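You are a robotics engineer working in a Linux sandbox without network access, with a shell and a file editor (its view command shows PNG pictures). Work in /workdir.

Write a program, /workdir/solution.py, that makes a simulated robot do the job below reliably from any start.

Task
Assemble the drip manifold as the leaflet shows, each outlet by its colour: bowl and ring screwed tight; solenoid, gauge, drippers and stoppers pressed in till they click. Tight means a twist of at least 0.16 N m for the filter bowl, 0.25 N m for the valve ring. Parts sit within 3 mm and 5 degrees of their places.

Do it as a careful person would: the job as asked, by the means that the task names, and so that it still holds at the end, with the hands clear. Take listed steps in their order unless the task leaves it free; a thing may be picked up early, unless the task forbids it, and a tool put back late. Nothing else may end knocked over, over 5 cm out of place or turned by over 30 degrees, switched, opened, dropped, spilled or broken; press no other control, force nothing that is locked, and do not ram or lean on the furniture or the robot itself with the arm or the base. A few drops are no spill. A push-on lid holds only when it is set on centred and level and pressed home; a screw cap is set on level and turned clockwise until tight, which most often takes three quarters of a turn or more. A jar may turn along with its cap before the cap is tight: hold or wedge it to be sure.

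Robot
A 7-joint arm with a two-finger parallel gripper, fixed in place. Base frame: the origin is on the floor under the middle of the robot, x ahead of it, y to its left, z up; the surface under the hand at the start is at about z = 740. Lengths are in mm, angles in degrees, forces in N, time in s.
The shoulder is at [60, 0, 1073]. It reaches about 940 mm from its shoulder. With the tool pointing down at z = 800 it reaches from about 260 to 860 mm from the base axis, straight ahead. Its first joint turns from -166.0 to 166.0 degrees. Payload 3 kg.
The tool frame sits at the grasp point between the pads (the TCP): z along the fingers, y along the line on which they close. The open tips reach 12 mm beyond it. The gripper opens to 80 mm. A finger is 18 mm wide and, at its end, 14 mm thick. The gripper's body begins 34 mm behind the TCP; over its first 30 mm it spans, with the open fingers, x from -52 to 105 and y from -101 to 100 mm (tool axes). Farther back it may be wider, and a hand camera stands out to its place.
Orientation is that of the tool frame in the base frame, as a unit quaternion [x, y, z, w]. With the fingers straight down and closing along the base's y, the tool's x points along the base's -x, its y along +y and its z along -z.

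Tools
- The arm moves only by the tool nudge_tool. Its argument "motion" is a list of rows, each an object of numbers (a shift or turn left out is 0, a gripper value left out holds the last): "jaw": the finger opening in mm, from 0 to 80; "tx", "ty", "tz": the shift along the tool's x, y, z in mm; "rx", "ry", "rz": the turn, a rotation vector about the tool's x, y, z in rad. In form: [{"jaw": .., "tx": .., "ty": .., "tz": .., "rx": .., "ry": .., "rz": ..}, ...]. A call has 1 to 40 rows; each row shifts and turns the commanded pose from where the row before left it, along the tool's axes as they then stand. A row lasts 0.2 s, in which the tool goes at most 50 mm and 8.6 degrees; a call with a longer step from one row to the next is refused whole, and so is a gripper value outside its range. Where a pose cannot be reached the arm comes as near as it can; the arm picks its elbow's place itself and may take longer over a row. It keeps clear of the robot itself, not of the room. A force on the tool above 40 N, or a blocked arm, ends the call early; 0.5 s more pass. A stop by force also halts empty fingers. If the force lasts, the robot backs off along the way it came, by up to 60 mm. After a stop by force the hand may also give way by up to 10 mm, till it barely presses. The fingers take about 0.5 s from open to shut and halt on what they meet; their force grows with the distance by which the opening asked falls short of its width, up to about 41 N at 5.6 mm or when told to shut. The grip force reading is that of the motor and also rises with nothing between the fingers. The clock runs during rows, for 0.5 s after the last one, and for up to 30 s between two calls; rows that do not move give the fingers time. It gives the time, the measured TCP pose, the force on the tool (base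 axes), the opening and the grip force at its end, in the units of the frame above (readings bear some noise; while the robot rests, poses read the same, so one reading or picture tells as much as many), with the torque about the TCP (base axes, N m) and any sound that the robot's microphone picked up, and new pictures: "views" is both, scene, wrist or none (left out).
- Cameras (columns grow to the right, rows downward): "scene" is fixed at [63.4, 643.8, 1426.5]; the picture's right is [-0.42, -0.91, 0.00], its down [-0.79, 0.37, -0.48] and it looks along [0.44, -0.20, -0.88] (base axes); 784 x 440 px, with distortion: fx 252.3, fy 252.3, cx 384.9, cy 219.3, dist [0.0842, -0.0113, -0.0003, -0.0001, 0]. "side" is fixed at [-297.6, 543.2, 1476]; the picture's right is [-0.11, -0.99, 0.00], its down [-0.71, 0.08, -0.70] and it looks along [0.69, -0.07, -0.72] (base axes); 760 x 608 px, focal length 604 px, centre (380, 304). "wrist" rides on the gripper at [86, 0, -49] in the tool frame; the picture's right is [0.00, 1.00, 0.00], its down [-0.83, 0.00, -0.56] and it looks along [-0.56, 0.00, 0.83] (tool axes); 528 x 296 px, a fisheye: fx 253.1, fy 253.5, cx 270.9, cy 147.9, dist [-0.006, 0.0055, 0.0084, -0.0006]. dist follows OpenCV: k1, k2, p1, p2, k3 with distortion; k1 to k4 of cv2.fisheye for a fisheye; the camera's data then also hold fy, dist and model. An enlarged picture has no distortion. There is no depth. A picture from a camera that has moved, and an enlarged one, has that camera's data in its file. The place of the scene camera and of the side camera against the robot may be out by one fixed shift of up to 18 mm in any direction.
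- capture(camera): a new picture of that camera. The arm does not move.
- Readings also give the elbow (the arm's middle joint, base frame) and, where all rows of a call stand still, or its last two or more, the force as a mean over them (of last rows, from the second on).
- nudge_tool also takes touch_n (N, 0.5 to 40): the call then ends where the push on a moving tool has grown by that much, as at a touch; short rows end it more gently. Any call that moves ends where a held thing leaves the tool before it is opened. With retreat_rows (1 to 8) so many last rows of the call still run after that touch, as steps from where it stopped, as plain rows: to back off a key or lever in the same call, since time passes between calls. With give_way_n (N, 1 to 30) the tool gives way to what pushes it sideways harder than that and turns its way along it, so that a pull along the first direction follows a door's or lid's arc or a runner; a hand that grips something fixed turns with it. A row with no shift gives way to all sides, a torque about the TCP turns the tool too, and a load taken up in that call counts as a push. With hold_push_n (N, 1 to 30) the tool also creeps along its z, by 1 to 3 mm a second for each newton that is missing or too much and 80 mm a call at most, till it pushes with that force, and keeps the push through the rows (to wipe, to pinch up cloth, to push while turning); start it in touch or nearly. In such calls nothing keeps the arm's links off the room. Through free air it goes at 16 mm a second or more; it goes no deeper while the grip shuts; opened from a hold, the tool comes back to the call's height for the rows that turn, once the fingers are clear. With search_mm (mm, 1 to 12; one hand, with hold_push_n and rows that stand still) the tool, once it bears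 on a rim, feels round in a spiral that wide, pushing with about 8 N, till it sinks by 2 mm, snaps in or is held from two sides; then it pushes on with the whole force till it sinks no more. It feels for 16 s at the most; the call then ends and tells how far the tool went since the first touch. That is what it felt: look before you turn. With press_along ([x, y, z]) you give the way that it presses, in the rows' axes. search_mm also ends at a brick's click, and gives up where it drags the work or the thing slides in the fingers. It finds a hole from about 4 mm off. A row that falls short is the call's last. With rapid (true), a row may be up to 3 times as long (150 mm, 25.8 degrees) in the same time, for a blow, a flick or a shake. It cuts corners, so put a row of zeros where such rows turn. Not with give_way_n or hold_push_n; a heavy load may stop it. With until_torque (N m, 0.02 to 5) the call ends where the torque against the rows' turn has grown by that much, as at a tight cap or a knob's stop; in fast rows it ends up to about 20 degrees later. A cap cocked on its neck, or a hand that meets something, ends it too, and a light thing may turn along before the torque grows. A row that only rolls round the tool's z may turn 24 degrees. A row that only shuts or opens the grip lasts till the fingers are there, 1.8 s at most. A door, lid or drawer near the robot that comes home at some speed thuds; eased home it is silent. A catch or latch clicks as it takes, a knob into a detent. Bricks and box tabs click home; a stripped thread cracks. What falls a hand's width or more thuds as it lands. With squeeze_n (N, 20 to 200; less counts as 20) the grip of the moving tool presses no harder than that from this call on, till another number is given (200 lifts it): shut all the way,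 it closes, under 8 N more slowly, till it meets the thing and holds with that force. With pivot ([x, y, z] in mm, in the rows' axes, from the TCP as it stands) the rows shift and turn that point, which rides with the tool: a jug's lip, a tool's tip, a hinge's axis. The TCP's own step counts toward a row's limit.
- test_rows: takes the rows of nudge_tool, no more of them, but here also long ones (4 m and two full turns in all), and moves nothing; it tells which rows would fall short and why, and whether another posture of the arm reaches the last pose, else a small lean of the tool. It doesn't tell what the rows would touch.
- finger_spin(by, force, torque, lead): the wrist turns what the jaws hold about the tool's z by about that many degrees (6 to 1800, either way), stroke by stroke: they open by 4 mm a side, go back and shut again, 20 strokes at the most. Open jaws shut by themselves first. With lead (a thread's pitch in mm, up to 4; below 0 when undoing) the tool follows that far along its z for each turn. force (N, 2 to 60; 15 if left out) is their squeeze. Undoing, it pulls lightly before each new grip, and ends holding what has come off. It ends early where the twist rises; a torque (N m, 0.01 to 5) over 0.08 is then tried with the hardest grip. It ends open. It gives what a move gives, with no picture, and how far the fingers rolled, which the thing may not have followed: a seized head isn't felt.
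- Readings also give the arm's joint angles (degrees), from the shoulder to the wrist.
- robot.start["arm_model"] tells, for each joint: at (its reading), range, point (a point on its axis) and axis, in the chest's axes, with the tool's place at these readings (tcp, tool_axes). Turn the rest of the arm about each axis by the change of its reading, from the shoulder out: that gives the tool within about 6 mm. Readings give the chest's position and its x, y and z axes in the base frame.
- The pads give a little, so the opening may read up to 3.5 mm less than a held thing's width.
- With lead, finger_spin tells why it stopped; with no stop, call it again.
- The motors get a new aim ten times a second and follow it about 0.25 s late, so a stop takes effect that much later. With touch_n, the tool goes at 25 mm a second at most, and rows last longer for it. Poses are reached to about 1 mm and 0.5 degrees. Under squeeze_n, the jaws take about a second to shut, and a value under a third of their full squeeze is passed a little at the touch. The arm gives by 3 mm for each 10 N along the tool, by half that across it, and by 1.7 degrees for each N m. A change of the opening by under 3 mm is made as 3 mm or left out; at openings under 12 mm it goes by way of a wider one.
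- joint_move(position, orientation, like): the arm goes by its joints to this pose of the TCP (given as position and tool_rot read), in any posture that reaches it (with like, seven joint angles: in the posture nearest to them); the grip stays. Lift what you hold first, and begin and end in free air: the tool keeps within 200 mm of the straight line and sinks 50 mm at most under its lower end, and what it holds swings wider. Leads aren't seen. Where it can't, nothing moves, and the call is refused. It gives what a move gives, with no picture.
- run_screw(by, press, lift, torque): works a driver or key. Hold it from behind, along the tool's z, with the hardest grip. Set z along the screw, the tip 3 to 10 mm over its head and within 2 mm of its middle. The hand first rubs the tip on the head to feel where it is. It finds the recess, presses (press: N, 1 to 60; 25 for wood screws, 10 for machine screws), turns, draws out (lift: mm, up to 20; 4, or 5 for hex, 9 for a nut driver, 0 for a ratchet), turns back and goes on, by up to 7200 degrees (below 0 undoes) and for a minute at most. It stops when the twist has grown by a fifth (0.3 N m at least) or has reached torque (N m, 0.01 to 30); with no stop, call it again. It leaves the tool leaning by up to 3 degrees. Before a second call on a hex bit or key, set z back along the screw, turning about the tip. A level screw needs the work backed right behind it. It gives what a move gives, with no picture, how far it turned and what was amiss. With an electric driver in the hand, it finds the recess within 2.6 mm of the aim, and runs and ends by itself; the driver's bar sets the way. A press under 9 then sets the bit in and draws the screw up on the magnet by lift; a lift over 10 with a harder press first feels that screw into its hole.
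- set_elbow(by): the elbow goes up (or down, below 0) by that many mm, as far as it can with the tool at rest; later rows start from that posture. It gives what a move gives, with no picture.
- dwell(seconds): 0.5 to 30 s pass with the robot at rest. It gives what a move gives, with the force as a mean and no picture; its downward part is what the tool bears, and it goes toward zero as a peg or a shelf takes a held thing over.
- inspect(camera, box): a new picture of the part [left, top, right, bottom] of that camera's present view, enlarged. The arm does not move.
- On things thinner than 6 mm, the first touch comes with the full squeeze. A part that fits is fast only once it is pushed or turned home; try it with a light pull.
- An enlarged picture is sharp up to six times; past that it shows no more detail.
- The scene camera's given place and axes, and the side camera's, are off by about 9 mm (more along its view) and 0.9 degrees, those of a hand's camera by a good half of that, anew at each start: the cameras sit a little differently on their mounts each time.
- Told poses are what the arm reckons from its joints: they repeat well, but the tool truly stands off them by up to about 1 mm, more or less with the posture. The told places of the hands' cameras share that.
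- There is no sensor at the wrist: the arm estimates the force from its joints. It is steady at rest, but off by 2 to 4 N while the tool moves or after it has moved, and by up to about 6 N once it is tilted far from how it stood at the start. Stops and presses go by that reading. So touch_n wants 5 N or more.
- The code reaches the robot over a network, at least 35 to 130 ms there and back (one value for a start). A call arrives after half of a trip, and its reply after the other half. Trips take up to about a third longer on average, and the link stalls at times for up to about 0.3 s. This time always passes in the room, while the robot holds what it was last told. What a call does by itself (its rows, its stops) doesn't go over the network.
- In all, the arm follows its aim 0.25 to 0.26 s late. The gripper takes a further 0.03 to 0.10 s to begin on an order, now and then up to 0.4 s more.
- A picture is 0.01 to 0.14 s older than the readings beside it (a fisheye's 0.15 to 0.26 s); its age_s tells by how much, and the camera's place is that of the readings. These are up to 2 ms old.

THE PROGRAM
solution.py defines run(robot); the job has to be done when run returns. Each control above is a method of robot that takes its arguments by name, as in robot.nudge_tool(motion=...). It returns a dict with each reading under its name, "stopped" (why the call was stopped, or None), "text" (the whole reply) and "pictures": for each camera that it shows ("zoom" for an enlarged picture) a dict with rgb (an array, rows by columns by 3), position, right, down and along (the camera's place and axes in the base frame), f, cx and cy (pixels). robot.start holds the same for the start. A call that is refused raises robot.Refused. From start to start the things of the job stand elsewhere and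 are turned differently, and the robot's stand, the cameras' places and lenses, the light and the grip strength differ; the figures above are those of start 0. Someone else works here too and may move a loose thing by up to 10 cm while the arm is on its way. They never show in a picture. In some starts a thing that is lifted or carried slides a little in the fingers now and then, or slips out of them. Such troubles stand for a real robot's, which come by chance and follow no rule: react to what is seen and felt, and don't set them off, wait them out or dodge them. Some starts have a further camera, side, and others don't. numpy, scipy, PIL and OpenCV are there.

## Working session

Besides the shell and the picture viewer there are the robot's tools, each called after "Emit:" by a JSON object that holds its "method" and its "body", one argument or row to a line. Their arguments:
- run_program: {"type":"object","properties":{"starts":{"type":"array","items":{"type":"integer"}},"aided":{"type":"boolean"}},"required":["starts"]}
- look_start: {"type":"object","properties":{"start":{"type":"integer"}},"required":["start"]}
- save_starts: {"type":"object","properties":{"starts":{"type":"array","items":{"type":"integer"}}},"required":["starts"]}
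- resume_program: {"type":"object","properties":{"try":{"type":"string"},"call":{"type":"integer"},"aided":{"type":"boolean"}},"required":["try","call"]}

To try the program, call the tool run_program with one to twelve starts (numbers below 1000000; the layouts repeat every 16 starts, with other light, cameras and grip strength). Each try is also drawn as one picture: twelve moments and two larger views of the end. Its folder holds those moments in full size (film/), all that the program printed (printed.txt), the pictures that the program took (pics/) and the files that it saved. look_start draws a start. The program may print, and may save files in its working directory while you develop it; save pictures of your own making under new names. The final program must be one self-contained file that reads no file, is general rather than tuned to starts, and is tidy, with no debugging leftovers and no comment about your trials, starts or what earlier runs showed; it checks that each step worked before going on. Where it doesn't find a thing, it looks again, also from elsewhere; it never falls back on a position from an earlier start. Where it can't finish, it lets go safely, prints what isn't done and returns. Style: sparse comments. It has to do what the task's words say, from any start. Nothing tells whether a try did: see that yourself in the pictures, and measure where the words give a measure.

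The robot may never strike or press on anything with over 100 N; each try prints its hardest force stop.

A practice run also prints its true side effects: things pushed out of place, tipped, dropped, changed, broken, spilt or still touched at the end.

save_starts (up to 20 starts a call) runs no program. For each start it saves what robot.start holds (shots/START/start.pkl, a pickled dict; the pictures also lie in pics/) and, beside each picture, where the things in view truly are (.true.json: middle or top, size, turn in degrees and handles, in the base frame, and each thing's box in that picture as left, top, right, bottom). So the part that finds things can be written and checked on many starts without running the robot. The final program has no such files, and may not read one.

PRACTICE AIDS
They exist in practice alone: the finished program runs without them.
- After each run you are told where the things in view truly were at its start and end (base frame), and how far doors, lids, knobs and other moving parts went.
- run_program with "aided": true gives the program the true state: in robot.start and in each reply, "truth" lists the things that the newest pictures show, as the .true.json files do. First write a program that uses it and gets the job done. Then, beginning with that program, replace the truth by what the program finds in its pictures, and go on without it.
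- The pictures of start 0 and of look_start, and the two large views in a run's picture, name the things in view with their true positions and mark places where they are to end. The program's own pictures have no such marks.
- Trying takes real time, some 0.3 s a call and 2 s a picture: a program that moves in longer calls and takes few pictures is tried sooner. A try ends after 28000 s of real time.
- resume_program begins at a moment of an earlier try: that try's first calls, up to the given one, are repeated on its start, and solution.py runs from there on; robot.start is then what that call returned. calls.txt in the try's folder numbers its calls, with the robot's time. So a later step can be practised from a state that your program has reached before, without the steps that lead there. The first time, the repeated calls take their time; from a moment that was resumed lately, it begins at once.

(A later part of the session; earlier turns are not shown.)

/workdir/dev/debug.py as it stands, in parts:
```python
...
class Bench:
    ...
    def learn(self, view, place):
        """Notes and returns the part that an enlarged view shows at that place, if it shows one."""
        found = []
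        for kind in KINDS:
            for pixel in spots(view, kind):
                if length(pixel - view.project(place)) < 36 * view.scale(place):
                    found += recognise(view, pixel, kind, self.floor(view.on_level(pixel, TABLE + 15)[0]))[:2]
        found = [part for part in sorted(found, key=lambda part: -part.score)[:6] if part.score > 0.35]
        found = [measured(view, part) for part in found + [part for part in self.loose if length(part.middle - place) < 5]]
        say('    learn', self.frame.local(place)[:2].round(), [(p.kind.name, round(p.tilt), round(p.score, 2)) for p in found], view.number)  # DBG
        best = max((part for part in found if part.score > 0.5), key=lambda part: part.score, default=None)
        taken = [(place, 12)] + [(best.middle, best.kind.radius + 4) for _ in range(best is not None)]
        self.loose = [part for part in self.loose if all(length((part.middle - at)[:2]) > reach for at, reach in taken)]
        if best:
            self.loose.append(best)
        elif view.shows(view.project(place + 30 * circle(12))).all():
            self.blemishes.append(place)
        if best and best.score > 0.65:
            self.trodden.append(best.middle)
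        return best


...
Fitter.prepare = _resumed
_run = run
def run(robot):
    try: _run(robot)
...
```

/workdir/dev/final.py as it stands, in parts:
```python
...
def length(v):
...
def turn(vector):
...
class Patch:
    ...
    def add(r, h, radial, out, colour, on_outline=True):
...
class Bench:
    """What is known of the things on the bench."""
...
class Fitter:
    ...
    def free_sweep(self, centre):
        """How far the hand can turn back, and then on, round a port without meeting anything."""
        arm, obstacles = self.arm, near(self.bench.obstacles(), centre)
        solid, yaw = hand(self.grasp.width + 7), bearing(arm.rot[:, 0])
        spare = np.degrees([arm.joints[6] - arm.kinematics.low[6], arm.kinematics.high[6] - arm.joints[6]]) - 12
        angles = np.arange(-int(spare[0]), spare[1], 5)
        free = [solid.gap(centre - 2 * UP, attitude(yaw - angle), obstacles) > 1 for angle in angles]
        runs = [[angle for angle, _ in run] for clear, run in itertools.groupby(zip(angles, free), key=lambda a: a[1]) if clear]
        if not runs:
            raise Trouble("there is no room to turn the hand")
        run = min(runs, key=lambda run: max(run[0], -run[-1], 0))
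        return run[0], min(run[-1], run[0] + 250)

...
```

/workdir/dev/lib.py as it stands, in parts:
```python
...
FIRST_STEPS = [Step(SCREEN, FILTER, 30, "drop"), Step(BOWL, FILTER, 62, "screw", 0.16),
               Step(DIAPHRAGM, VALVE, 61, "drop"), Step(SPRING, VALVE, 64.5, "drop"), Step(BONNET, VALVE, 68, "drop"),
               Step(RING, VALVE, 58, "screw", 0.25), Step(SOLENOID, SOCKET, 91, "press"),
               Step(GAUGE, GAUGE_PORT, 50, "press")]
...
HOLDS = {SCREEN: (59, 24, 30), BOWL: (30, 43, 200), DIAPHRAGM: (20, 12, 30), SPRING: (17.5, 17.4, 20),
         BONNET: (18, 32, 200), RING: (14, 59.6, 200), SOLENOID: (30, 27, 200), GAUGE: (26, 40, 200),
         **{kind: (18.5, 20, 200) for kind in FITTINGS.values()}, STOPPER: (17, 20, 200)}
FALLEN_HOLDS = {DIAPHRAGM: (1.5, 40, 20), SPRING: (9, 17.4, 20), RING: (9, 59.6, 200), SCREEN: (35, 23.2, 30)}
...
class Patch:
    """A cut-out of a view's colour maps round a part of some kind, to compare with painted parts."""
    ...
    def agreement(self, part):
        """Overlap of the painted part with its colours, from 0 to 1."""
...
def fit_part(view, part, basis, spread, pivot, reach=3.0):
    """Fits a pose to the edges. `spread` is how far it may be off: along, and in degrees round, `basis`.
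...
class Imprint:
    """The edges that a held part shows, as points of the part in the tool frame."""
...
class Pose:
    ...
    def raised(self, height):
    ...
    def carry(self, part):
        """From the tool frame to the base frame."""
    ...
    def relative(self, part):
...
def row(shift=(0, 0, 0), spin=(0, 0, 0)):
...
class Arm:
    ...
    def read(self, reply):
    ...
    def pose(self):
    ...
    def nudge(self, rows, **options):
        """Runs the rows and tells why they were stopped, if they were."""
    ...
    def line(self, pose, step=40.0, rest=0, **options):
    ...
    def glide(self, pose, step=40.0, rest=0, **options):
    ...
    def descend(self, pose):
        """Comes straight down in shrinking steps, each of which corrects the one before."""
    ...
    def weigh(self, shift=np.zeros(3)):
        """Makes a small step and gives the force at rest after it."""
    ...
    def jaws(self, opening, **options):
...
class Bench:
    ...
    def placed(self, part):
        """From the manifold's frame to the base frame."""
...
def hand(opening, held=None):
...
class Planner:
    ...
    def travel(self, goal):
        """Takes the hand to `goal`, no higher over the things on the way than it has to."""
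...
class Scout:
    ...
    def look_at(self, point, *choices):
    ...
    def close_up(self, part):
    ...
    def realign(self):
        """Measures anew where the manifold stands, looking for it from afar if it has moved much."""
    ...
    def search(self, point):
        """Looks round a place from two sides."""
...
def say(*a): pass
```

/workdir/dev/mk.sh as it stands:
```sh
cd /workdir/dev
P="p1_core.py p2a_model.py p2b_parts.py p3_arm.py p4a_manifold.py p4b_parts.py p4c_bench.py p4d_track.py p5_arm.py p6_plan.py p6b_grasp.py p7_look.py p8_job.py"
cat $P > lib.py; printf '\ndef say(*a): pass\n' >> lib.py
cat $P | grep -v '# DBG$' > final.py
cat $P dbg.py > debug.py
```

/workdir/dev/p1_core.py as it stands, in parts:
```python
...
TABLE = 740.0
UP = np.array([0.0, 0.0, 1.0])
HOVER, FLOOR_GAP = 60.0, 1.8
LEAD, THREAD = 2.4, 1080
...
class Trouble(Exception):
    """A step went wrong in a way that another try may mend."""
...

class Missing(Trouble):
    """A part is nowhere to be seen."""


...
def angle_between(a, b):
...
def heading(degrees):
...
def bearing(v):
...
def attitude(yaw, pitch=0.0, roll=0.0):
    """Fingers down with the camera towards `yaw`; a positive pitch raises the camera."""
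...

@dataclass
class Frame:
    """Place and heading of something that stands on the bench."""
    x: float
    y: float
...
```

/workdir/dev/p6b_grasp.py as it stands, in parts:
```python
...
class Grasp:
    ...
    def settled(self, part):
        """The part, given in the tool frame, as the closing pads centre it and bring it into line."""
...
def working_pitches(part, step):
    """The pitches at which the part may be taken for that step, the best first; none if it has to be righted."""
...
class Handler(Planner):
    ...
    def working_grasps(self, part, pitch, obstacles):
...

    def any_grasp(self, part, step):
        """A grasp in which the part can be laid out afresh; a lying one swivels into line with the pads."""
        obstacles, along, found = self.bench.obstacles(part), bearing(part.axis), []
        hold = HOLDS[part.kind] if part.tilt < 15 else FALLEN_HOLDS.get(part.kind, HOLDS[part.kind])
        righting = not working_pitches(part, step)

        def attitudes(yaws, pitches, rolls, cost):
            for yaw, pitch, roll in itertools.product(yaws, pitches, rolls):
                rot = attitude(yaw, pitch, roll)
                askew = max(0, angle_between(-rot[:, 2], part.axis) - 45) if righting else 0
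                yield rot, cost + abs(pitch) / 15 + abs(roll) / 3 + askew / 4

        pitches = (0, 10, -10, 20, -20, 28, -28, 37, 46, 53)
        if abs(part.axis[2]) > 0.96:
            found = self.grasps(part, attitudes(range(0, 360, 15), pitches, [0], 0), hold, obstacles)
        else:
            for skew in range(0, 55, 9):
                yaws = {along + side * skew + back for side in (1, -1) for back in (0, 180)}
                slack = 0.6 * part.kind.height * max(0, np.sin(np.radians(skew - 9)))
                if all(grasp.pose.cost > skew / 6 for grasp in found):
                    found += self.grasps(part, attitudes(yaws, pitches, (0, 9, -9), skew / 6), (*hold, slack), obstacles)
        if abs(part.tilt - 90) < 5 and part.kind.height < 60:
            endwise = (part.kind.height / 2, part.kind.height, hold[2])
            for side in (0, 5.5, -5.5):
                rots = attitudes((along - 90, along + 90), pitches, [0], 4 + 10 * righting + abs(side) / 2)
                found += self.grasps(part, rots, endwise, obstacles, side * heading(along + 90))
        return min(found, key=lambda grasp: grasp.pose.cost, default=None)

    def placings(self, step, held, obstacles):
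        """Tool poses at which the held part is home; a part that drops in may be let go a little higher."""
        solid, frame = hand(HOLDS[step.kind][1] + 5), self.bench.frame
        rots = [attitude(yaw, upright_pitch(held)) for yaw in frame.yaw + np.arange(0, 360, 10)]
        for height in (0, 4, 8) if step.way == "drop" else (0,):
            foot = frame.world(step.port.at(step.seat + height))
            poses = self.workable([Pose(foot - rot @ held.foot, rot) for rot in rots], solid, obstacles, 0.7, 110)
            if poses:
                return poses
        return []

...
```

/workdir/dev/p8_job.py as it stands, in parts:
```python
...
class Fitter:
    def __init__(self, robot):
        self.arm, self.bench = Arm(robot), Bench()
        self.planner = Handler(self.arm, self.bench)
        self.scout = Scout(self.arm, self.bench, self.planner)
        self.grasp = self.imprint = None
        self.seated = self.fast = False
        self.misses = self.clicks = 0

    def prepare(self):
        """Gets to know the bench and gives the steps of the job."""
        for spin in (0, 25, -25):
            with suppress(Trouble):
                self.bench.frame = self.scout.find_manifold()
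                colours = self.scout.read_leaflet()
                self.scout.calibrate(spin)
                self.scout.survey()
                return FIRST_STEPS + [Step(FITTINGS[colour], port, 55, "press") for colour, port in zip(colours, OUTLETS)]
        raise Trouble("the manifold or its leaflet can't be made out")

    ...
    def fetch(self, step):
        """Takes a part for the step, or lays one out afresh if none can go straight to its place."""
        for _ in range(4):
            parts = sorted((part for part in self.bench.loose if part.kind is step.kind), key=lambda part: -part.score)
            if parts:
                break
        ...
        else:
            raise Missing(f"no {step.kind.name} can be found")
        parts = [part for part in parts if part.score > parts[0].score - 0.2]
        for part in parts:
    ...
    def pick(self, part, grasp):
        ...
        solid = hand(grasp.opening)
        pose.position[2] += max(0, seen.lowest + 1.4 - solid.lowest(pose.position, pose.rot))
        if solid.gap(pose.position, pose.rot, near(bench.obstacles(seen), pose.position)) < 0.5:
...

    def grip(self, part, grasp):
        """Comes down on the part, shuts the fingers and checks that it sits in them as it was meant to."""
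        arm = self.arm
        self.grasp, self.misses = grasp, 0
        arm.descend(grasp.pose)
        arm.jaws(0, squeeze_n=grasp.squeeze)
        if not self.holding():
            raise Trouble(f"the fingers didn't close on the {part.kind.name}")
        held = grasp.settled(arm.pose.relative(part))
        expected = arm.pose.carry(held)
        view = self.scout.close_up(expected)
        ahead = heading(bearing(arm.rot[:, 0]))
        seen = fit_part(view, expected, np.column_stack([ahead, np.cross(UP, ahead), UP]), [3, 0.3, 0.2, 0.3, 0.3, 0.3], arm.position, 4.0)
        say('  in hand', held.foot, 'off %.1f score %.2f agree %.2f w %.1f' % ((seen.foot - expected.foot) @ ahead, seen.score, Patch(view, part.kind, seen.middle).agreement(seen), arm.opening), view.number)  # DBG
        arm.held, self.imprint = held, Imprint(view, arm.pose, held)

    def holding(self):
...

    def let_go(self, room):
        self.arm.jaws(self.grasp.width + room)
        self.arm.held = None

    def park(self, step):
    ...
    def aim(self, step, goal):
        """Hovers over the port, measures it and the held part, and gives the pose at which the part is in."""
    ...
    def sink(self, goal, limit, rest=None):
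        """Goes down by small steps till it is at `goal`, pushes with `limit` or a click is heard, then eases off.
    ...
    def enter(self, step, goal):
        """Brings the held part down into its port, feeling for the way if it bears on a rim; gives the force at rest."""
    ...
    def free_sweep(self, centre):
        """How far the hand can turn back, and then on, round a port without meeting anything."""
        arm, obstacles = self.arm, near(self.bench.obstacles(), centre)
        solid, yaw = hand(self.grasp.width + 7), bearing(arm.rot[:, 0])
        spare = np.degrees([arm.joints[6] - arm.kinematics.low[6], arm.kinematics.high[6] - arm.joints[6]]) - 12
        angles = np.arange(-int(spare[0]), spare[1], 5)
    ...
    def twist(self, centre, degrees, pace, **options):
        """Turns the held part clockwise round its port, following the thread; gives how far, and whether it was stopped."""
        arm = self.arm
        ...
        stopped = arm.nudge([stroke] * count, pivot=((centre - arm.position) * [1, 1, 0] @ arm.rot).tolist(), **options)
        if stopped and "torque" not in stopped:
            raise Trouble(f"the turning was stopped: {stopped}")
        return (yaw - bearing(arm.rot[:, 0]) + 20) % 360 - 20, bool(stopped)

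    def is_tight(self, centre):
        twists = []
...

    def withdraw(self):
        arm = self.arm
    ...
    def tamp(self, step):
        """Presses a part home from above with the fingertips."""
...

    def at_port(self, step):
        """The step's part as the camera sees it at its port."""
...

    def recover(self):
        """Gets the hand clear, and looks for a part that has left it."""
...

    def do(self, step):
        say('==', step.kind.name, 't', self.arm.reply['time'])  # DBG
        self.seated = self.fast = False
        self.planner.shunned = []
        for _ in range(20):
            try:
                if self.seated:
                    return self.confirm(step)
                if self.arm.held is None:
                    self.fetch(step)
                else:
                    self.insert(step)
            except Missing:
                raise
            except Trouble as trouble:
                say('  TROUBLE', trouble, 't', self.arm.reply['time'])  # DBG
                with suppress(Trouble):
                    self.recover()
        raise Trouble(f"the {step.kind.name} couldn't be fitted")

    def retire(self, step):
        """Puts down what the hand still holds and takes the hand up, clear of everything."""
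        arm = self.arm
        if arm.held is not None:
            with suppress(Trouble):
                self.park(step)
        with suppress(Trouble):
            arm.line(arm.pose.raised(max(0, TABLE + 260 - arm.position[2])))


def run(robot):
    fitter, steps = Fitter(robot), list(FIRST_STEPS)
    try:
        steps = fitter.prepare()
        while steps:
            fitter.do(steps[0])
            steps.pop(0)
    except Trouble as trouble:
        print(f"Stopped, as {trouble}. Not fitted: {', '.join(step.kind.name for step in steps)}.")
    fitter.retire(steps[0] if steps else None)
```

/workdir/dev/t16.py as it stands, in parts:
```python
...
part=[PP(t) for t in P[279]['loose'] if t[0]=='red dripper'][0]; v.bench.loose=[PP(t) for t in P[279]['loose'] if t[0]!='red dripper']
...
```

```bash
cd /workdir/dev && python3 - <<'E'
def sub(f,a,b,n=1):
    s=open(f).read(); assert s.count(a)>=1,(f,a); assert n!=1 or s.count(a)==1,(f,a,s.count(a)); open(f,'w').write(s.replace(a,b))
f='p6b_grasp.py'
s=open(f).read(); a=s.index('    def any_grasp'); b=s.index('    def placings')
s=s[:a]+'''    def any_grasp(self, part, step):
        """A grasp in which the part can be laid out afresh; a lying one swivels into line with the pads."""
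        obstacles, along, found = self.bench.obstacles(part), bearing(part.axis), []
        hold = HOLDS[part.kind] if part.tilt < 15 else FALLEN_HOLDS.get(part.kind, HOLDS[part.kind])
        righting = not working_pitches(part, step)

        def consider(cost, hold, yaws, rolls=(0,), shift=np.zeros(3)):
            if all(grasp.pose.cost > cost for grasp in found):
                rots = []
                for yaw, pitch, roll in itertools.product(yaws, PITCHES, rolls):
                    rot = attitude(yaw, pitch, roll)
                    askew = righting * max(0, angle_between(-rot[:, 2], part.axis) - 45)
                    rots.append((rot, cost + abs(pitch) / 15 + abs(roll) / 3 + askew / 4))
                found.extend(self.grasps(part, rots, hold, obstacles, shift))

        def both_ways(yaw, skew):
            return {yaw + side * skew + back for side in (1, -1) for back in (0, 180)}

        if abs(part.axis[2]) > 0.96:
            consider(0, hold, range(0, 360, 15))
        else:
            for skew in range(0, 55, 9):
                slack = 0.6 * part.kind.height * max(0, np.sin(np.radians(skew - 9)))
                consider(skew / 6, (*hold, slack), both_ways(along, skew), (0, 9, -9))
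        if abs(part.tilt - 90) < 5 and part.kind.height < 60:
            for skew, side in ((0, 0), (7, 0), (0, 5.5), (0, -5.5), (13, 0), (19, 0)):
                consider(4 + 10 * righting + skew / 4 + abs(side) / 2, (part.kind.height / 2, part.kind.height, hold[2]),
                         both_ways(along + 90, skew), shift=side * heading(along + 90))
        return min(found, key=lambda grasp: grasp.pose.cost, default=None)

'''+s[b:]
s=s.replace('''

@dataclass
class Grasp:''','''

PITCHES = (0, 10, -10, 20, -20, 28, -28, 33, 37, 42, 47, 53)


@dataclass
class Grasp:''')
open(f,'w').write(s)

f='p8_job.py'
sub(f,'''        self.misses = self.clicks = 0

    def prepare''','''        self.misses = self.clicks = self.turned = 0

    def prepare''')
sub(f,'seen.lowest + 1.4 - solid.lowest','seen.lowest + FLOOR_GAP - solid.lowest')
s=open(f).read(); a=s.index('    def grip(self'); b=s.index('    def let_go')
s=s[:a]+'''    def grip(self, part, grasp):
        """Comes down on the part, shuts the fingers on it and notes how it looks in them."""
        arm = self.arm
        self.grasp, self.misses = grasp, 0
        arm.descend(grasp.pose)
        arm.jaws(0, squeeze_n=grasp.squeeze)
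        if not self.holding():
            raise Trouble(f"the fingers didn't close on the {part.kind.name}")
        held = grasp.settled(arm.pose.relative(part))
        arm.held, self.imprint = held, Imprint(self.scout.close_up(arm.pose.carry(held)), arm.pose, held)
        say('  in hand', held.foot, 'w %.1f' % arm.opening, _n[0] - 1)  # DBG

    def holding(self):
        return -4.8 < self.arm.opening - self.grasp.width < 2 + self.grasp.slack

'''+s[b:]
s=s.replace('''        self.arm.jaws(self.grasp.width + room)
''','''        self.arm.jaws(max(self.grasp.width, self.arm.opening) + room)
''')
a=s.index('    def is_tight('); b=s.index('    def withdraw')
s=s[:a]+'''    def is_tight(self, step, centre):
        """Turns on by small steps till the twist is well beyond what the step asks, if it gets there."""
        twists = []
        for _ in range(6):
            self.twist(centre, 2.5, 2.5)
            twists.append(self.arm.reply["moment"][2])
            if len(twists) > 1 and np.mean(twists[-2:]) > step.twist + 0.29:
                say('   twists', twists)  # DBG
                return True
        say('   twists?', twists)  # DBG
        return np.mean(twists) > step.twist + 0.15

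    def regrip(self, pose):
        """Opens the fingers, turns the hand back to `pose` and shuts them again."""
        arm = self.arm
        back = (bearing(pose.rot[:, 0]) - bearing(arm.rot[:, 0]) + 40) % 360 - 40
        count = int(abs(back) / 22) + 1
        arm.jaws(self.grasp.width + 7)
        arm.nudge([row(spin=UP @ arm.rot * np.radians(back) / count)] * count)
        arm.glide(pose)
        arm.jaws(0)
        if not self.holding():
            raise Trouble("the part has left its thread")

    def screw(self, step, centre):
        """Turns the held part, stroke by stroke, till it is tight; the strokes are short at the thread's end."""
        arm = self.arm
        first, last = self.free_sweep(centre)
        start, at = attitude(bearing(arm.rot[:, 0]) - first), 0.0
        say('  screw from %.1f' % (arm.position[2] - centre[2]), first, last)  # DBG
        for _ in range(60):
            stroke = min(last - at, max(THREAD + 30 - self.turned, 45))
            if stroke > 10:
                stopped = self.twist(centre, stroke, 7.5, until_torque=0.5)
                say('   turned %.0f left %.1f' % (self.turned, arm.position[2] - centre[2]), stopped, arm.force, arm.reply['moment'][2], arm.opening)  # DBG
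                if (stopped or self.turned > THREAD) and self.is_tight(step, centre):
                    if self.turned < THREAD / 2:
                        raise Hopeless(f"the {step.kind.name} jams on its thread")
                    return
                if self.turned > 2 * THREAD:
                    break
            self.regrip(Pose(np.array([*centre[:2], arm.position[2]]), start))
            at = first
        raise Hopeless(f"the {step.kind.name} doesn't get tight")

    def insert(self, step):
        """Carries the held part to its port and puts it in."""
        arm = self.arm
        usable = (working_pitches(self.grasp.pose.carry(arm.held), step) and abs(arm.held.axis[1]) < 0.5
                  and self.misses < 2 and not self.grasp.slack)
        options = usable and self.planner.placings(step, arm.held, self.bench.obstacles())
        if not options:
            return self.park(step)
        goal = self.aim(step, options[0])
        self.clicks, self.turned = arm.clicks, 0
        rest = self.enter(step, goal)
        self.seated = True
        if step.way == "screw":
            arm.weigh(-1.5 * UP)
            self.screw(step, goal.carry(arm.held).foot * [1, 1, 0] + goal.position[2] * UP)
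            self.tight = True
        elif step.way == "press" and arm.clicks == self.clicks:
            self.sink(goal.raised(-4), 29, rest)
        self.withdraw()

'''+s[b:]
s=s.replace('''following the thread; gives how far, and whether it was stopped."""''','''following the thread; tells whether the twist stopped it."""''')
s=s.replace('''        if stopped and "torque" not in stopped:
            raise Trouble(f"the turning was stopped: {stopped}")
        return (yaw - bearing(arm.rot[:, 0]) + 20) % 360 - 20, bool(stopped)
''','''        self.turned += (yaw - bearing(arm.rot[:, 0]) + 20) % 360 - 20
        if stopped and "torque" not in stopped:
            raise Trouble(f"the turning was stopped: {stopped}")
        return bool(stopped)
''')
a=s.index('    def at_port('); b=s.index('    def recover')
s=s[:a]+'''    def retake(self, step, part):
        """Takes hold again of a part that is at its port but not home, to screw it on or to set it in afresh."""
        arm, obstacles = self.arm, self.bench.obstacles()
        grasps = (grasp for pitch in working_pitches(part, step) for grasp in self.planner.working_grasps(part, pitch, obstacles))
        grasp = next(grasps, None)
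        if grasp is None:
            raise Hopeless(f"the {step.kind.name} sits badly and can't be taken again")
        say('  RETAKE', step.kind.name)  # DBG
        arm.jaws(grasp.opening)
        self.planner.travel(grasp.pose.raised(HOVER))
        self.grip(part, grasp)
        if step.way == "screw":
            self.screw(step, arm.position - max(0, part.foot[2] - self.bench.placed(step.home).foot[2]) * UP)
            self.tight = True
            self.withdraw()
        else:
            self.seated = False
            arm.glide(arm.pose.raised(HOVER), 10)

    def at_port(self, step):
        """The step's part as the camera sees it at its port, or None if it isn't seen there from several sides."""
        for side in (None, 50, -50):
            if side is not None:
                self.scout.realign()
            home = self.bench.placed(step.home)
            if side is None or self.scout.look_at(home.middle, (200, 240), (10, 0, 20), [self.scout.front + side]):
                view = self.scout.close_up(home)
                seen = fit_part(view, home, np.eye(3), [0.7, 0.7, 3, 2, 2, 0.1], home.foot, 3.0)
                say('  home?', seen.foot - home.foot, 'tilt %.1f score %.2f agree %.2f' % (seen.tilt, seen.score, Patch(view, step.kind, seen.middle).agreement(seen)), view.number)  # DBG
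                if min(seen.score, Patch(view, step.kind, seen.middle).agreement(seen)) > 0.3:
                    return seen
        return None

    def confirm(self, step):
        """Tells whether the part that has been put in is home and fast; if not, it is seen to."""
        if self.arm.clicks > self.clicks if step.way == "press" else self.tight:
            return True
        seen, home = self.at_port(step), self.bench.placed(step.home)
        if seen is None:
            self.seated = False
            self.scout.search(home.foot)
        elif step.way == "press":
            self.tamp(step)
        elif step.way == "drop" and seen.foot[2] - home.foot[2] < 4.5 and seen.tilt < 12:
            return True
        else:
            self.retake(step, seen)
        return False

'''+s[b:]
a=s.index('    def do(self'); b=s.index('    def retire')
s=s[:a]+'''    def do(self, step):
        say('==', step.kind.name, 't', self.arm.reply['time'])  # DBG
        self.seated = self.tight = False
        self.planner.shunned = []
        for _ in range(24):
            try:
                if self.seated:
                    if self.confirm(step):
                        break
                elif self.arm.held is None:
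                    self.fetch(step)
                else:
                    self.insert(step)
            except Trouble as trouble:
                say('  TROUBLE', trouble, 't', self.arm.reply['time'])  # DBG
                with suppress(Trouble):
                    self.recover()
        else:
            raise Hopeless(f"the {step.kind.name} couldn't be fitted")
        self.bench.fitted.append(step.home)
        if step.way == "screw":
            with suppress(Trouble):
                self.scout.realign()

    def retire(self, step):
        """Lets go safely of what the hand still holds and takes the hand up, clear of everything."""
        arm = self.arm
        if arm.held is not None:
            with suppress(Trouble):
                self.withdraw() if self.seated else self.park(step)
        with suppress(Trouble):
            arm.line(arm.pose.raised(max(0, TABLE + 260 - arm.position[2])))


def run(robot):
    fitter, steps = Fitter(robot), list(FIRST_STEPS)
    try:
        steps = fitter.prepare()
        while steps:
            fitter.do(steps[0])
            steps.pop(0)
    except Hopeless as reason:
        print(f"Stopped, as {reason}. Not fitted: {', '.join(step.kind.name for step in steps)}.")
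    fitter.retire(steps[0] if steps else None)
'''
s=s.replace('self.seated = self.fast = False','self.seated = self.tight = False').replace('raise Missing(','raise Hopeless(').replace('raise Trouble("the manifold or its leaflet','raise Hopeless("the manifold or its leaflet')
open(f,'w').write(s)
sub('p1_core.py','''class Missing(Trouble):
    """A part is nowhere to be seen."""''','''class Hopeless(Exception):
    """The job can't be finished."""''')
sub(f,'''        solid, yaw = hand(self.grasp.width + 7), bearing(arm.rot[:, 0])
''','''        solid, yaw = hand(self.grasp.width + 7), bearing(arm.rot[:, 0])
''')
E
sh mk.sh; export OMP_NUM_THREADS=1 OPENBLAS_NUM_THREADS=1; python3 t16.py | head -2; grep -n "fast\|Missing" p*.py | grep -v "^ph\|old"; grep -h -B3 "screw from .* -8.0" ../runs/017_*/log.txt | cut -c1-150;  grep -h "screw from" ../runs/017_*/log.txt | awk '{printf "%s ", $5-$4}'
```

```text
1.5920565128326416
(30.62440801754485, -72.37559198245515, array([37.,  0.]), np.float64(14.670540071443789), 0.0, array([  12.48,   73.07,   16.15,   54.73,  -15.  ,   17.46, -185.42]), array([871.02, 332.78, 756.36]))
p8_job.py:338:        """Tells whether the part that has been put in is home and fast; if not, it is seen to."""
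  port [ 0.5 -0.9  0. ] score 0.52 36 1 97
  aim yaw -130 cost 0.9 lift 0 [ 65.  20.   1. 117.  -0.  43.  61.]
     sink 7.4 [-0.2  0.1] [-3.6 -8.1 10.1] 
  screw from 7.4 -8.0 42.0
--
  aim yaw -130 cost 0.8 lift 0 [ 55.  24.   1. 112.  -1.  45.  52.]
     sink 7.5 [-0.5  0. ] [-2.5 -2.4  4.4] 
     sink 7.5 [-0.4  0. ] [-3.5 -3.5  8.4] 
  screw from 7.5 -8.0 52.0
250 50 250 250 60 250 250 115 250 115 250 120 250 115 250 115 250 120 250 115 250 115 
```

```bash
cd /workdir/dev && python3 - <<'E'
def sub(f,a,b,n=1):
    s=open(f).read(); assert s.count(a)>=1,(f,a); assert n!=1 or s.count(a)==1,(f,a,s.count(a)); open(f,'w').write(s.replace(a,b))
f='p8_job.py'
sub(f,'''        return run[0], min(run[-1], run[0] + 250)''','''        return run[0], min(run[-1] - 10, run[0] + 250)''')
sub(f,'''        elif step.way == "press":
            self.tamp(step)
''','''        elif step.way == "press" and self.misses < 2:
            self.misses += 1
            self.tamp(step)
''')
sub(f,'''            self.seated = False
            arm.glide(arm.pose.raised(HOVER), 10)''','''            self.seated, self.misses = False, 2
            arm.glide(arm.pose.raised(HOVER), 10)''')
sub(f,'to screw it on or to set it in afresh.','to screw it on or to lay it out afresh.')
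sub(f,'''        if arm.held is not None:
            with suppress(Trouble):
                self.withdraw() if self.seated else self.park(step)
''','''        with suppress(Trouble):
            if arm.held and self.seated:
                self.withdraw()
            elif arm.held:
                self.park(step)
''')
sub('p6b_grasp.py','''            if poses:
                return poses
        return []''','''            if poses and step.way == "screw":
                centred = (self.kinematics.low[6] + self.kinematics.high[6]) / 2
                return sorted(poses, key=lambda pose: pose.cost + abs(pose.joints[6] - centred))
            if poses:
                return poses
        return []''')
s=open('dbg.py').read()
s=s.replace('''_run = run
''','''DROP = 0
_pick = Fitter.pick; _dropped = set()
def _clumsy(self, part, grasp):
    _pick(self, part, grasp); arm = self.arm; n = len(self.bench.fitted)
    if DROP and n not in _dropped and n < DROP:
        _dropped.add(n); rng = np.random.default_rng(int(abs(arm.position).sum() * 10))
        arm.glide(arm.pose.raised(25)); spin = [rng.uniform(-.5, .5), rng.uniform(-.35, .7), 0]
        arm.line(Pose(arm.position, arm.rot @ turn(spin))); arm.jaws(80); arm.nudge([row()] * 3); arm.line(Pose(arm.position, grasp.pose.rot)); arm.jaws(0)
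        raise Trouble('TEST DROP')
Fitter.pick = _clumsy
_learn = Bench.learn
def _told(self, view, place):
    best = _learn(self, view, place)
    if best and _truth[0] and DROP:
        T = [t for t in _truth[0] if 'centre' in t and length((np.array(t['centre']) - best.middle)[:2]) < 15]
        if not T or abs(T[0].get('tilt', 0) - best.tilt) > 10: say('    WRONG?', best.kind.name, round(best.tilt), [(t['name'], t.get('tilt')) for t in T], view.number)
    return best
Bench.learn = _told
_run = run
''')
open('dbg.py','w').write(s)
sub('p6_plan.py','round(p.score, 2)) for p in found], view.number)','round(float(p.score), 2)) for p in sorted(found, key=lambda p: -p.score)[:3]], view.number)')
E
sh mk.sh; sed 's/^DROP = 0/DROP = 9/' debug.py > ../solution.py; python3 -c "import ast;ast.parse(open('final.py').read())"; export OMP_NUM_THREADS=1 OPENBLAS_NUM_THREADS=1; python3 t10.py 2 8 15
```

```text
2 32s n dripper g6 y20/-50 c2 | d dripper P9(482,t90) g1 y-20/-45 c2
   row short
   row short
   row short
8 38s n dripper g6 y20/-50 c2 | e dripper P5(254,t90) g1 y-30/-45 c2
Traceback (most recent call last):
  File "/workdir/dev/t10.py", line 12, in <module>
    r=Mock(L); a=Arm(r); b=Bench(); b.frame,b.leaflet,b.racks=B[L]; b.loose=truth(L); b.trodden=[p.middle for p in b.loose]; h=Handler(a,b); t=time.time(); out=[]
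                                                              ~^^^
KeyError: 15
```

Emit:
{"method": "run_program", "body": {
  "starts": [66,70,74,77],
  "aided": true
}}

```text
start 66: the program ran to its end; ended at 148 s after 163 calls; force stops 0; side effects: drip screen is still touched; picture: runs/018_start66/film.png
truly, at the start (base frame, mm): filter screen middle [269.0, 697.0, 775.0], turned -35.0 degrees; valve diaphragm middle [187.0, 439.0, 749.0], turned -106.0 degrees; diaphragm spring middle [349.0, 313.0, 749.0], turned 87.0 degrees; valve bonnet middle [209.0, 552.0, 756.0], turned 130.0 degrees; filter bowl middle [257.0, 610.0, 763.0], turned -37.0 degrees; valve ring middle [310.0, 437.0, 749.0], turned -51.0 degrees; valve solenoid middle [809.0, 179.0, 753.0], turned -40.0 degrees; pressure gauge middle [795.0, 78.0, 758.0], turned -132.0 degrees; red dripper middle [873.0, 334.0, 750.0], turned 18.0 degrees; blue dripper middle [831.0, 292.0, 750.0], turned -99.0 degrees; black outlet stopper middle [766.0, 132.0, 752.0], turned -111.0 degrees; green dripper middle [667.0, 400.0, 750.0], turned 24.0 degrees; green dripper middle [457.0, 264.0, 750.0], turned 38.0 degrees; red dripper middle [460.0, 195.0, 750.0], turned -43.0 degrees; blue dripper middle [698.0, 204.0, 750.0], turned -119.0 degrees; black outlet stopper middle [508.0, 284.0, 752.0], turned -166.0 degrees
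truly, at the end (base frame, mm): filter screen middle [214.0, 693.0, 996.0], turned -82.0 degrees; valve diaphragm middle [187.0, 439.0, 749.0], turned -106.0 degrees; diaphragm spring middle [349.0, 313.0, 749.0], turned 87.0 degrees; valve bonnet middle [209.0, 552.0, 756.0], turned 130.0 degrees; filter bowl middle [257.0, 610.0, 763.0], turned -37.0 degrees; valve ring middle [310.0, 437.0, 749.0], turned -51.0 degrees; valve solenoid middle [809.0, 179.0, 753.0], turned -40.0 degrees; pressure gauge middle [795.0, 78.0, 758.0], turned -132.0 degrees; red dripper middle [873.0, 334.0, 750.0], turned 18.0 degrees; blue dripper middle [831.0, 292.0, 750.0], turned -99.0 degrees; black outlet stopper middle [766.0, 132.0, 752.0], turned -111.0 degrees; green dripper middle [667.0, 400.0, 750.0], turned 24.0 degrees; green dripper middle [457.0, 264.0, 750.0], turned 38.0 degrees; red dripper middle [460.0, 195.0, 750.0], turned -43.0 degrees; blue dripper middle [698.0, 204.0, 750.0], turned -119.0 degrees; black outlet stopper middle [508.0, 284.0, 752.0], turned -166.0 degrees
Stopped, as the filter screen couldn't be fitted. Not fitted: filter screen, filter bowl, diaphragm, spring, bonnet, valve ring, solenoid, gauge, green dripper, red dripper, blue dripper, black stopper, red dripper, blue dripper, black stopper, green dripper.

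start 70: the program ran to its end; ended at 680 s after 626 calls; force stops 3, the hardest at 40 N; side effects: none; picture: runs/018_start70/film.png
truly, at the start (base frame, mm): filter screen middle [666.0, 536.0, 775.0], turned -60.0 degrees; valve diaphragm middle [671.0, 182.0, 749.0], turned -95.0 degrees; diaphragm spring middle [710.0, 330.0, 749.0], turned -179.0 degrees; valve bonnet middle [436.0, 433.0, 756.0], turned -40.0 degrees; filter bowl middle [651.0, 409.0, 763.0], turned 149.0 degrees; valve ring middle [368.0, 248.0, 749.0], turned 130.0 degrees; valve solenoid middle [693.0, -121.0, 753.0], turned -120.0 degrees; pressure gauge middle [762.0, -235.0, 758.0], turned 113.0 degrees; red dripper middle [451.0, 122.0, 750.0], turned 139.0 degrees; blue dripper middle [327.0, -236.0, 750.0], turned -48.0 degrees; black outlet stopper middle [423.0, -51.0, 752.0], turned -57.0 degrees; green dripper middle [778.0, -339.0, 750.0], turned 115.0 degrees; green dripper middle [684.0, -203.0, 750.0], turned 136.0 degrees; red dripper middle [723.0, -301.0, 750.0], turned -21.0 degrees; blue dripper middle [546.0, -455.0, 750.0], turned -118.0 degrees; black outlet stopper middle [377.0, -80.0, 752.0], turned -77.0 degrees
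truly, at the end (base frame, mm): filter screen middle [554.0, 199.0, 805.0], turned -1.0 degrees; valve diaphragm middle [684.0, 184.0, 749.0], turned 63.0 degrees; diaphragm spring middle [710.0, 330.0, 749.0], turned -179.0 degrees; valve bonnet middle [436.0, 433.0, 756.0], turned -40.0 degrees; filter bowl middle [555.0, 199.0, 826.0], turned -101.0 degrees; valve ring middle [368.0, 248.0, 749.0], turned 130.0 degrees; valve solenoid middle [693.0, -121.0, 753.0], turned -120.0 degrees; pressure gauge middle [762.0, -235.0, 758.0], turned 113.0 degrees; red dripper middle [451.0, 122.0, 750.0], turned 139.0 degrees; blue dripper middle [327.0, -236.0, 750.0], turned -48.0 degrees; black outlet stopper middle [423.0, -51.0, 752.0], turned -57.0 degrees; green dripper middle [778.0, -339.0, 750.0], turned 115.0 degrees; green dripper middle [684.0, -203.0, 750.0], turned 136.0 degrees; red dripper middle [723.0, -301.0, 750.0], turned -21.0 degrees; blue dripper middle [546.0, -455.0, 750.0], turned -118.0 degrees; black outlet stopper middle [377.0, -80.0, 752.0], turned -77.0 degrees
Stopped, as the diaphragm couldn't be fitted. Not fitted: diaphragm, spring, bonnet, valve ring, solenoid, gauge, green dripper, red dripper, blue dripper, black stopper, red dripper, blue dripper, black stopper, green dripper.

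start 74: the program ran to its end; ended at 2048 s after 1874 calls; force stops 0; side effects: none; picture: runs/018_start74/film.png
truly, at the start (base frame, mm): filter screen middle [101.0, 702.0, 775.0], turned -137.0 degrees; valve diaphragm middle [224.0, 703.0, 749.0], turned 83.0 degrees; diaphragm spring middle [190.0, 773.0, 749.0], turned 70.0 degrees; valve bonnet middle [126.0, 456.0, 756.0], turned 58.0 degrees; filter bowl middle [-3.0, 680.0, 763.0], turned 86.0 degrees; valve ring middle [-70.0, 616.0, 749.0], turned -72.0 degrees; valve solenoid middle [656.0, 193.0, 753.0], turned -128.0 degrees; pressure gauge middle [610.0, 108.0, 758.0], turned -33.0 degrees; red dripper middle [170.0, 306.0, 750.0], turned -43.0 degrees; blue dripper middle [610.0, 364.0, 750.0], turned 58.0 degrees; black outlet stopper middle [584.0, 192.0, 752.0], turned -62.0 degrees; green dripper middle [540.0, 225.0, 750.0], turned 95.0 degrees; green dripper middle [227.0, 280.0, 750.0], turned -172.0 degrees; red dripper middle [373.0, 125.0, 750.0], turned -68.0 degrees; blue dripper middle [282.0, 234.0, 750.0], turned -127.0 degrees; black outlet stopper middle [253.0, 377.0, 752.0], turned -116.0 degrees
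truly, at the end (base frame, mm): filter screen middle [177.0, 599.0, 805.0], turned 85.0 degrees; valve diaphragm middle [232.0, 544.0, 810.0], turned 29.0 degrees; diaphragm spring middle [232.0, 543.0, 814.0], turned -54.0 degrees; valve bonnet middle [232.0, 544.0, 824.0], turned -78.0 degrees; filter bowl middle [177.0, 600.0, 826.0], turned 37.0 degrees; valve ring middle [232.0, 544.0, 807.0], turned -89.0 degrees; valve solenoid middle [232.0, 544.0, 855.0], turned 10.0 degrees; pressure gauge middle [279.0, 498.0, 808.0], turned 111.0 degrees; red dripper middle [361.0, 444.0, 813.0], turned -10.0 degrees; blue dripper middle [332.0, 415.0, 813.0], turned -21.0 degrees; black outlet stopper middle [360.0, 386.0, 807.0], turned -65.0 degrees; green dripper middle [388.0, 358.0, 813.0], turned -1.0 degrees; green dripper middle [333.0, 473.0, 813.0], turned -151.0 degrees; red dripper middle [303.0, 443.0, 813.0], turned -56.0 degrees; blue dripper middle [390.0, 416.0, 813.0], turned -17.0 degrees; black outlet stopper middle [418.0, 388.0, 807.0], turned -168.0 degrees

start 77: the program ran to its end; ended at 558 s after 463 calls; force stops 0; side effects: none; picture: runs/018_start77/film.png
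truly, at the start (base frame, mm): filter screen middle [230.0, 649.0, 775.0], turned 64.0 degrees; valve diaphragm middle [376.0, 640.0, 749.0], turned 146.0 degrees; diaphragm spring middle [134.0, 568.0, 749.0], turned -56.0 degrees; valve bonnet middle [143.0, 496.0, 756.0], turned 134.0 degrees; filter bowl middle [204.0, 453.0, 763.0], turned 103.0 degrees; valve ring middle [68.0, 635.0, 749.0], turned -47.0 degrees; valve solenoid middle [345.0, 368.0, 753.0], turned -103.0 degrees; pressure gauge middle [638.0, 43.0, 758.0], turned 180.0 degrees; red dripper middle [525.0, 493.0, 750.0], turned -49.0 degrees; blue dripper middle [374.0, 301.0, 750.0], turned -101.0 degrees; black outlet stopper middle [440.0, 165.0, 752.0], turned 81.0 degrees; green dripper middle [551.0, 21.0, 750.0], turned 44.0 degrees; green dripper middle [287.0, 250.0, 750.0], turned 103.0 degrees; red dripper middle [595.0, 501.0, 750.0], turned 131.0 degrees; blue dripper middle [730.0, 340.0, 750.0], turned 66.0 degrees; black outlet stopper middle [279.0, 311.0, 752.0], turned -127.0 degrees
truly, at the end (base frame, mm): filter screen middle [272.0, 383.0, 752.0], turned -60.0 degrees; valve diaphragm middle [376.0, 640.0, 749.0], turned 146.0 degrees; diaphragm spring middle [134.0, 568.0, 749.0], turned -56.0 degrees; valve bonnet middle [143.0, 496.0, 756.0], turned 134.0 degrees; filter bowl middle [204.0, 453.0, 763.0], turned 103.0 degrees; valve ring middle [68.0, 635.0, 749.0], turned -47.0 degrees; valve solenoid middle [345.0, 368.0, 753.0], turned -103.0 degrees; pressure gauge middle [638.0, 43.0, 758.0], turned 180.0 degrees; red dripper middle [525.0, 493.0, 750.0], turned -49.0 degrees; blue dripper middle [374.0, 301.0, 750.0], turned -101.0 degrees; black outlet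 stopper middle [440.0, 165.0, 752.0], turned 81.0 degrees; green dripper middle [551.0, 21.0, 750.0], turned 44.0 degrees; green dripper middle [287.0, 250.0, 750.0], turned 103.0 degrees; red dripper middle [595.0, 501.0, 750.0], turned 131.0 degrees; blue dripper middle [730.0, 340.0, 750.0], turned 66.0 degrees; black outlet stopper middle [279.0, 311.0, 752.0], turned -127.0 degrees
Stopped, as the filter screen couldn't be fitted. Not fitted: filter screen, filter bowl, diaphragm, spring, bonnet, valve ring, solenoid, gauge, green dripper, red dripper, blue dripper, black stopper, red dripper, blue dripper, black stopper, green dripper.
```

```bash
cd /workdir/runs; for s in 66 70 77; do echo "#### $s"; sed -n '/^== /,$p' 018_start$s/log.txt | grep -v "sink\|turned\|screw from" | cut -c1-170 | uniq | awk -v n=$([ $s = 70 ] && echo 90 || echo 32) 'NR<=n'; done
```

```text
#### 66
== filter screen t 47.5
 pick filter screen [-412.8   32.6   35. ] tilt 0 pitch 0 cost 0.1 t 47.5
    learn [-151.   58.] [] 43
    learn [-413.   33.] [('filter screen', 0, 0.86), ('filter screen', 0, 0.86), ('black stopper', 0, 0.43)] 44
  seen [0.3 0.7 0.1] 0.1
  in hand [-0.1  0.  61.9] w 23.5 45
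  TROUBLE TEST DROP t 66.8
  LOST at [-413.4   33.   147.4]
    learn [-450.  -10.] [('filter screen', 90, 0.81), ('filter screen', 90, 0.78), ('valve ring', 89, 0.46)] 47
 pick filter screen [-450.1   -9.7   12. ] tilt 90 pitch 45 cost 0.3 t 79.3
    learn [-340. -236.] [('black stopper', 90, 0.08), ('black stopper', 90, 0.07), ('solenoid', 90, 0.01)] 50
    learn [-450.  -10.] [('filter screen', 90, 0.73), ('filter screen', 90, 0.73), ('filter screen', 90, 0.73)] 51
  TROUBLE the filter screen isn't where it was t 82.7
 pick filter screen [-450.1   -9.5   11.9] tilt 90 pitch 20 cost 1.8 t 87.2
    learn [-541.  248.] [] 53
    learn [-311.   25.] [] 54
    learn [-312.  -38.] [('black stopper', 90, 0.34), ('black stopper', 90, 0.26)] 55
    learn [-450.   -9.] [('filter screen', 90, 0.83), ('filter screen', 90, 0.83), ('filter screen', 90, 0.83)] 56
  TROUBLE the filter screen isn't where it was t 91.4
 pick filter screen [-450.1   -9.8   12.1] tilt 90 pitch 45 cost 3.3 t 96.0
    learn [-450.  -10.] [('filter screen', 90, 0.73), ('filter screen', 90, 0.73), ('filter screen', 90, 0.73)] 58
  TROUBLE the filter screen isn't where it was t 99.6
 pick filter screen [-450.    -9.6   11.9] tilt 90 pitch -20 cost 2.2 t 103.8
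    learn [-408. -150.] [] 60
    learn [-450.  -10.] [('filter screen', 90, 0.82), ('filter screen', 90, 0.81), ('filter screen', 90, 0.81)] 61
  seen [0.4 0.1 0.3] 0.1
  in hand [33.2  0.  -7.5] w 21.9 62
  TROUBLE there is no room to put a part down t 118.0
  TROUBLE there is no room to put a part down t 120.8
  TROUBLE there is no room to put a part down t 123.7
  TROUBLE there is no room to put a part down t 125.0
  TROUBLE there is no room to put a part down t 126.3
#### 70
== filter screen t 52.2
 pick filter screen [-596.7  114.8   35. ] tilt 0 pitch -12 cost 0.3 t 52.2
    learn [-387.  131.] [('spring', 0, 0.75), ('spring', 90, 0.68)] 48
    learn [-781.  122.] [] 49
    learn [-597.  115.] [('filter screen', 0, 0.87), ('filter screen', 0, 0.86)] 50
  seen [0.  0.6 0.1] 0.1
  in hand [12.3  0.  61.1] w 23.7 51
    CALL n 1 t68.5; p: [666.1, 537.1, 887.4]; force: [-1.7, -1.3, 0.8]; mf: [-1.66, -1.28, 0.84]; moment: [0.23, -0.01, 0.07]; width: 79.8; g: 0.0; heard: thud | 
  TROUBLE TEST DROP t 73.6
  LOST at [-597.   114.8  148.1]
    learn [-599.  111.] [('filter screen', 0, 0.82), ('gauge', 180, 0.47), ('gauge', 90, 0.29)] 53
    learn [-315.   41.] [('black stopper', 61, 0.04), ('black stopper', 90, 0.0)] 54
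    learn [-761.  134.] [('spring', 0, 0.28), ('spring', 90, 0.22)] 56
    learn [-266.   51.] [] 57
    learn [-315.  -38.] [] 58
 pick filter screen [-603.1  109.7   35. ] tilt 0 pitch -12 cost 0.4 t 87.4
    learn [-430.  229.] [] 60
    learn [-603.  110.] [('filter screen', 0, 0.85), ('filter screen', 0, 0.85), ('solenoid', 0, 0.33)] 61
  seen [ 0.6 -0.4  0.1] 0.3
  in hand [11.7  0.  61.3] w 23.4 62
  track [-0.5  0.  -1. ] score 0.26/0.24 n371 63
  port [-0.3 -1.2  0. ] score 0.83 23 1 64
  aim yaw 30 cost 0.8 lift 0 [  21.   10.   -1.  129.   17.   44. -113.]
  home? [-0.  -0.2  0.7] tilt 0.2 score 0.49 agree 0.50 65
== filter bowl t 132.0
 pick filter bowl [-469.   101.3   23.5] tilt 1 pitch 0 cost 0.1 t 132.0
    learn [-390.  161.] [('spring', 0, 0.75), ('spring', 90, 0.53), ('spring', 90, 0.4)] 67
    learn [-614.  253.] [] 68
    learn [-289.   55.] [('black stopper', 90, 0.27)] 69
    learn [-469.  101.] [('filter bowl', 0, 0.85), ('filter bowl', 0, 0.84), ('filter bowl', 90, 0.58)] 70
  seen [-0.   0.1  0.1] 0.6
  in hand [ 0.4 -0.  33.2] w 42.1 71
  TROUBLE TEST DROP t 151.9
  LOST at [-469.   100.8  118.5]
    learn [-445.   35.] [('filter bowl', 180, 0.62), ('filter bowl', 0, 0.6), ('solenoid', 0, 0.36)] 73
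    learn [-282.   50.] [] 75
    learn [-765.  196.] [('black stopper', 90, 0.52), ('black stopper', 90, 0.44), ('solenoid', 90, 0.02)] 76
    WRONG? black stopper 90 [] 76
 pick filter bowl [-449.4   38.5   23.5] tilt 180 pitch 53 cost 24.4 t 167.4
    learn [-312.   39.] [] 78
    learn [-313.  -37.] [] 79
    learn [-676.  168.] [] 80
    learn [-449.   39.] [('filter bowl', 180, 0.61), ('filter bowl', 0, 0.61), ('filter bowl', 180, 0.61)] 81
  seen [ 0.8 -1.   0. ] 0.2
  in hand [ 23.6  -0.  -14.9] w 42.6 82
  parked [-455.4   44.5   23.2] tilt 88
    learn [-455.   44.] [('bonnet', 0, 0.76), ('filter bowl', 91, 0.74), ('filter bowl', 90, 0.66)] 84
    learn [-492. -115.] [('bonnet', 1, 0.93), ('bonnet', 0, 0.9), ('bonnet', 116, 0.58)] 86
    learn [-448.   36.] [('black stopper', 0, 0.48), ('black stopper', 90, 0.46), ('solenoid', 90, 0.17)] 87
    learn [88. 13.] [] 90
    learn [ 93. -11.] [] 92
    learn [246. -38.] [] 94
    learn [ 94. -14.] [] 95
    learn [226. -38.] [] 97
    learn [227. 101.] [] 98
    learn [55. 60.] [] 99
    learn [-70.  60.] [] 101
    learn [-230.   58.] [] 103
    learn [-440.   48.] [('filter bowl', 90, 0.9), ('filter bowl', 91, 0.7), ('solenoid', 0, 0.23)] 104
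survey 16 t 228.1
 pick filter bowl [-437.1   48.5   21.5] tilt 90 pitch 47 cost 6.1 t 228.1
    learn [-292.   41.] [] 106
    learn [-437.   48.] [('filter bowl', 91, 0.82), ('filter bowl', 91, 0.82), ('filter bowl', 90, 0.6)] 107
  seen [-0.3  0.6  0.1] 0.4
  in hand [20.7 -0.  25.3] w 42.4 108
  parked [-455.4   44.5   26.2] tilt 0
    learn [-455.   45.] [('filter bowl', 0, 0.77), ('filter bowl', 90, 0.55), ('spring', 0, 0.05)] 110
 pick filter bowl [-454.5   44.4   23.7] tilt 0 pitch 0 cost 0.1 t 267.3
    learn [-503.  247.] [] 112
    learn [-314.   33.] [] 113
    learn [-455.   44.] [('filter bowl', 0, 0.86), ('filter bowl', 0, 0.86), ('filter bowl', 90, 0.59)] 114
  seen [ 0.5  0.3 -0.1] 0.0
  in hand [ 0.3  0.  34. ] w 42.9 115
  track [ 0.2 -0.4  0. ] score 0.78/0.77 n393 116
  port [-0.1  0.5  0.4] score 0.74 57 2 117
  aim yaw -20 cost 0.3 lift 0 [ 23.  12.  -0. 131.   0.  36. -48.]
   twists [0.69, 0.91]
realign [1.3 1.4 0.1] -0.8373573422414893 0.8124905380370124 231 118
== diaphragm t 380.6
 pick diaphragm [-244.6  115.4    8.8] tilt 1 pitch 0 cost 0.3 t 380.6
    learn [-185.   64.] [] 120
    learn [-245.  115.] [('diaphragm', 0, 0.96), ('diaphragm', 0, 0.96), ('diaphragm', 136, 0.46)] 121
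  seen [-0.5  0.8 -0.1] 0.6
  in hand [-0.1  0.  23.4] w 9.4 122
  TROUBLE TEST DROP t 403.2
  LOST at [-245.5  115.   107.5]
    learn [-192.   58.] [] 124
    learn [-243.  116.] [('diaphragm', 0, 0.7), ('diaphragm', 135, 0.6), ('red dripper', 90, 0.3)] 125
    WRONG? diaphragm 0 [('valve diaphragm', 180)] 125
    learn [-159.   60.] [] 127
#### 77
== filter screen t 59.7
 pick filter screen [-356.6   23.1   35. ] tilt 0 pitch 0 cost 0.1 t 59.7
    learn [-103.  102.] [] 47
    learn [-357.   23.] [('filter screen', 0, 0.86), ('filter screen', 0, 0.86), ('black stopper', 0, 0.37)] 48
  seen [ 0.4 -0.9  0. ] 0.1
  in hand [-0.3  0.  62.2] w 23.8 49
    CALL n 1 t76.4; p: [231.5, 648.3, 887.3]; force: [-1.3, -0.2, -1.0]; mf: [-1.82, -0.41, -1.58]; moment: [0.08, -0.26, 0.04]; width: 79.9; g: 0.0; heard: thud | 
  TROUBLE TEST DROP t 82.1
  LOST at [-355.9   22.3  147.5]
    learn [-361.   13.] [('filter screen', 90, 0.86), ('filter screen', 90, 0.84), ('valve ring', 91, 0.53)] 51
    learn [-47.  47.] [] 52
    learn [-289.   20.] [] 54
 pick filter screen [-361.7   12.9   12. ] tilt 90 pitch 45 cost 3.0 t 94.2
    learn [-632.  -45.] [] 56
    learn [-171. -134.] [] 57
    learn [-362.   13.] [('filter screen', 90, 0.8), ('filter screen', 90, 0.8), ('filter screen', 90, 0.8)] 58
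  TROUBLE the filter screen isn't where it was t 98.9
 pick filter screen [-361.3   12.3   11.9] tilt 90 pitch -10 cost 8.1 t 103.5
    learn [-535.   46.] [] 60
    learn [-272.   54.] [] 61
    learn [-361.   12.] [('filter screen', 90, 0.79), ('filter screen', 90, 0.78), ('filter screen', 90, 0.77)] 62
  seen [0.4 0.1 0.2] 0.7
  in hand [-34.3   0.   10.3] w 21.8 63
    learn [ 221. -145.] [] 65
  parked [  47.9 -192.9   13.2] tilt 90
    learn [  48. -193.] [('filter screen', 90, 0.82), ('filter screen', 90, 0.82)] 66
 pick filter screen [  50.2 -193.5   12.2] tilt 90 pitch 45 cost 2.6 t 139.8
    learn [ -34. -220.] [('green dripper', 90, 0.85), ('green dripper', 90, 0.85), ('green dripper', 90, 0.63)] 68
    learn [  -9. -122.] [('blue dripper', 90, 0.9), ('blue dripper', 90, 0.9), ('blue dripper', 90, 0.67)] 69
    learn [272. -98.] [] 70
    learn [  50. -194.] [('filter screen', 90, 0.74), ('filter screen', 90, 0.74), ('filter screen', 90, 0.74)] 71
  seen [-0.3 -0.4 -0.3] 0.2
```

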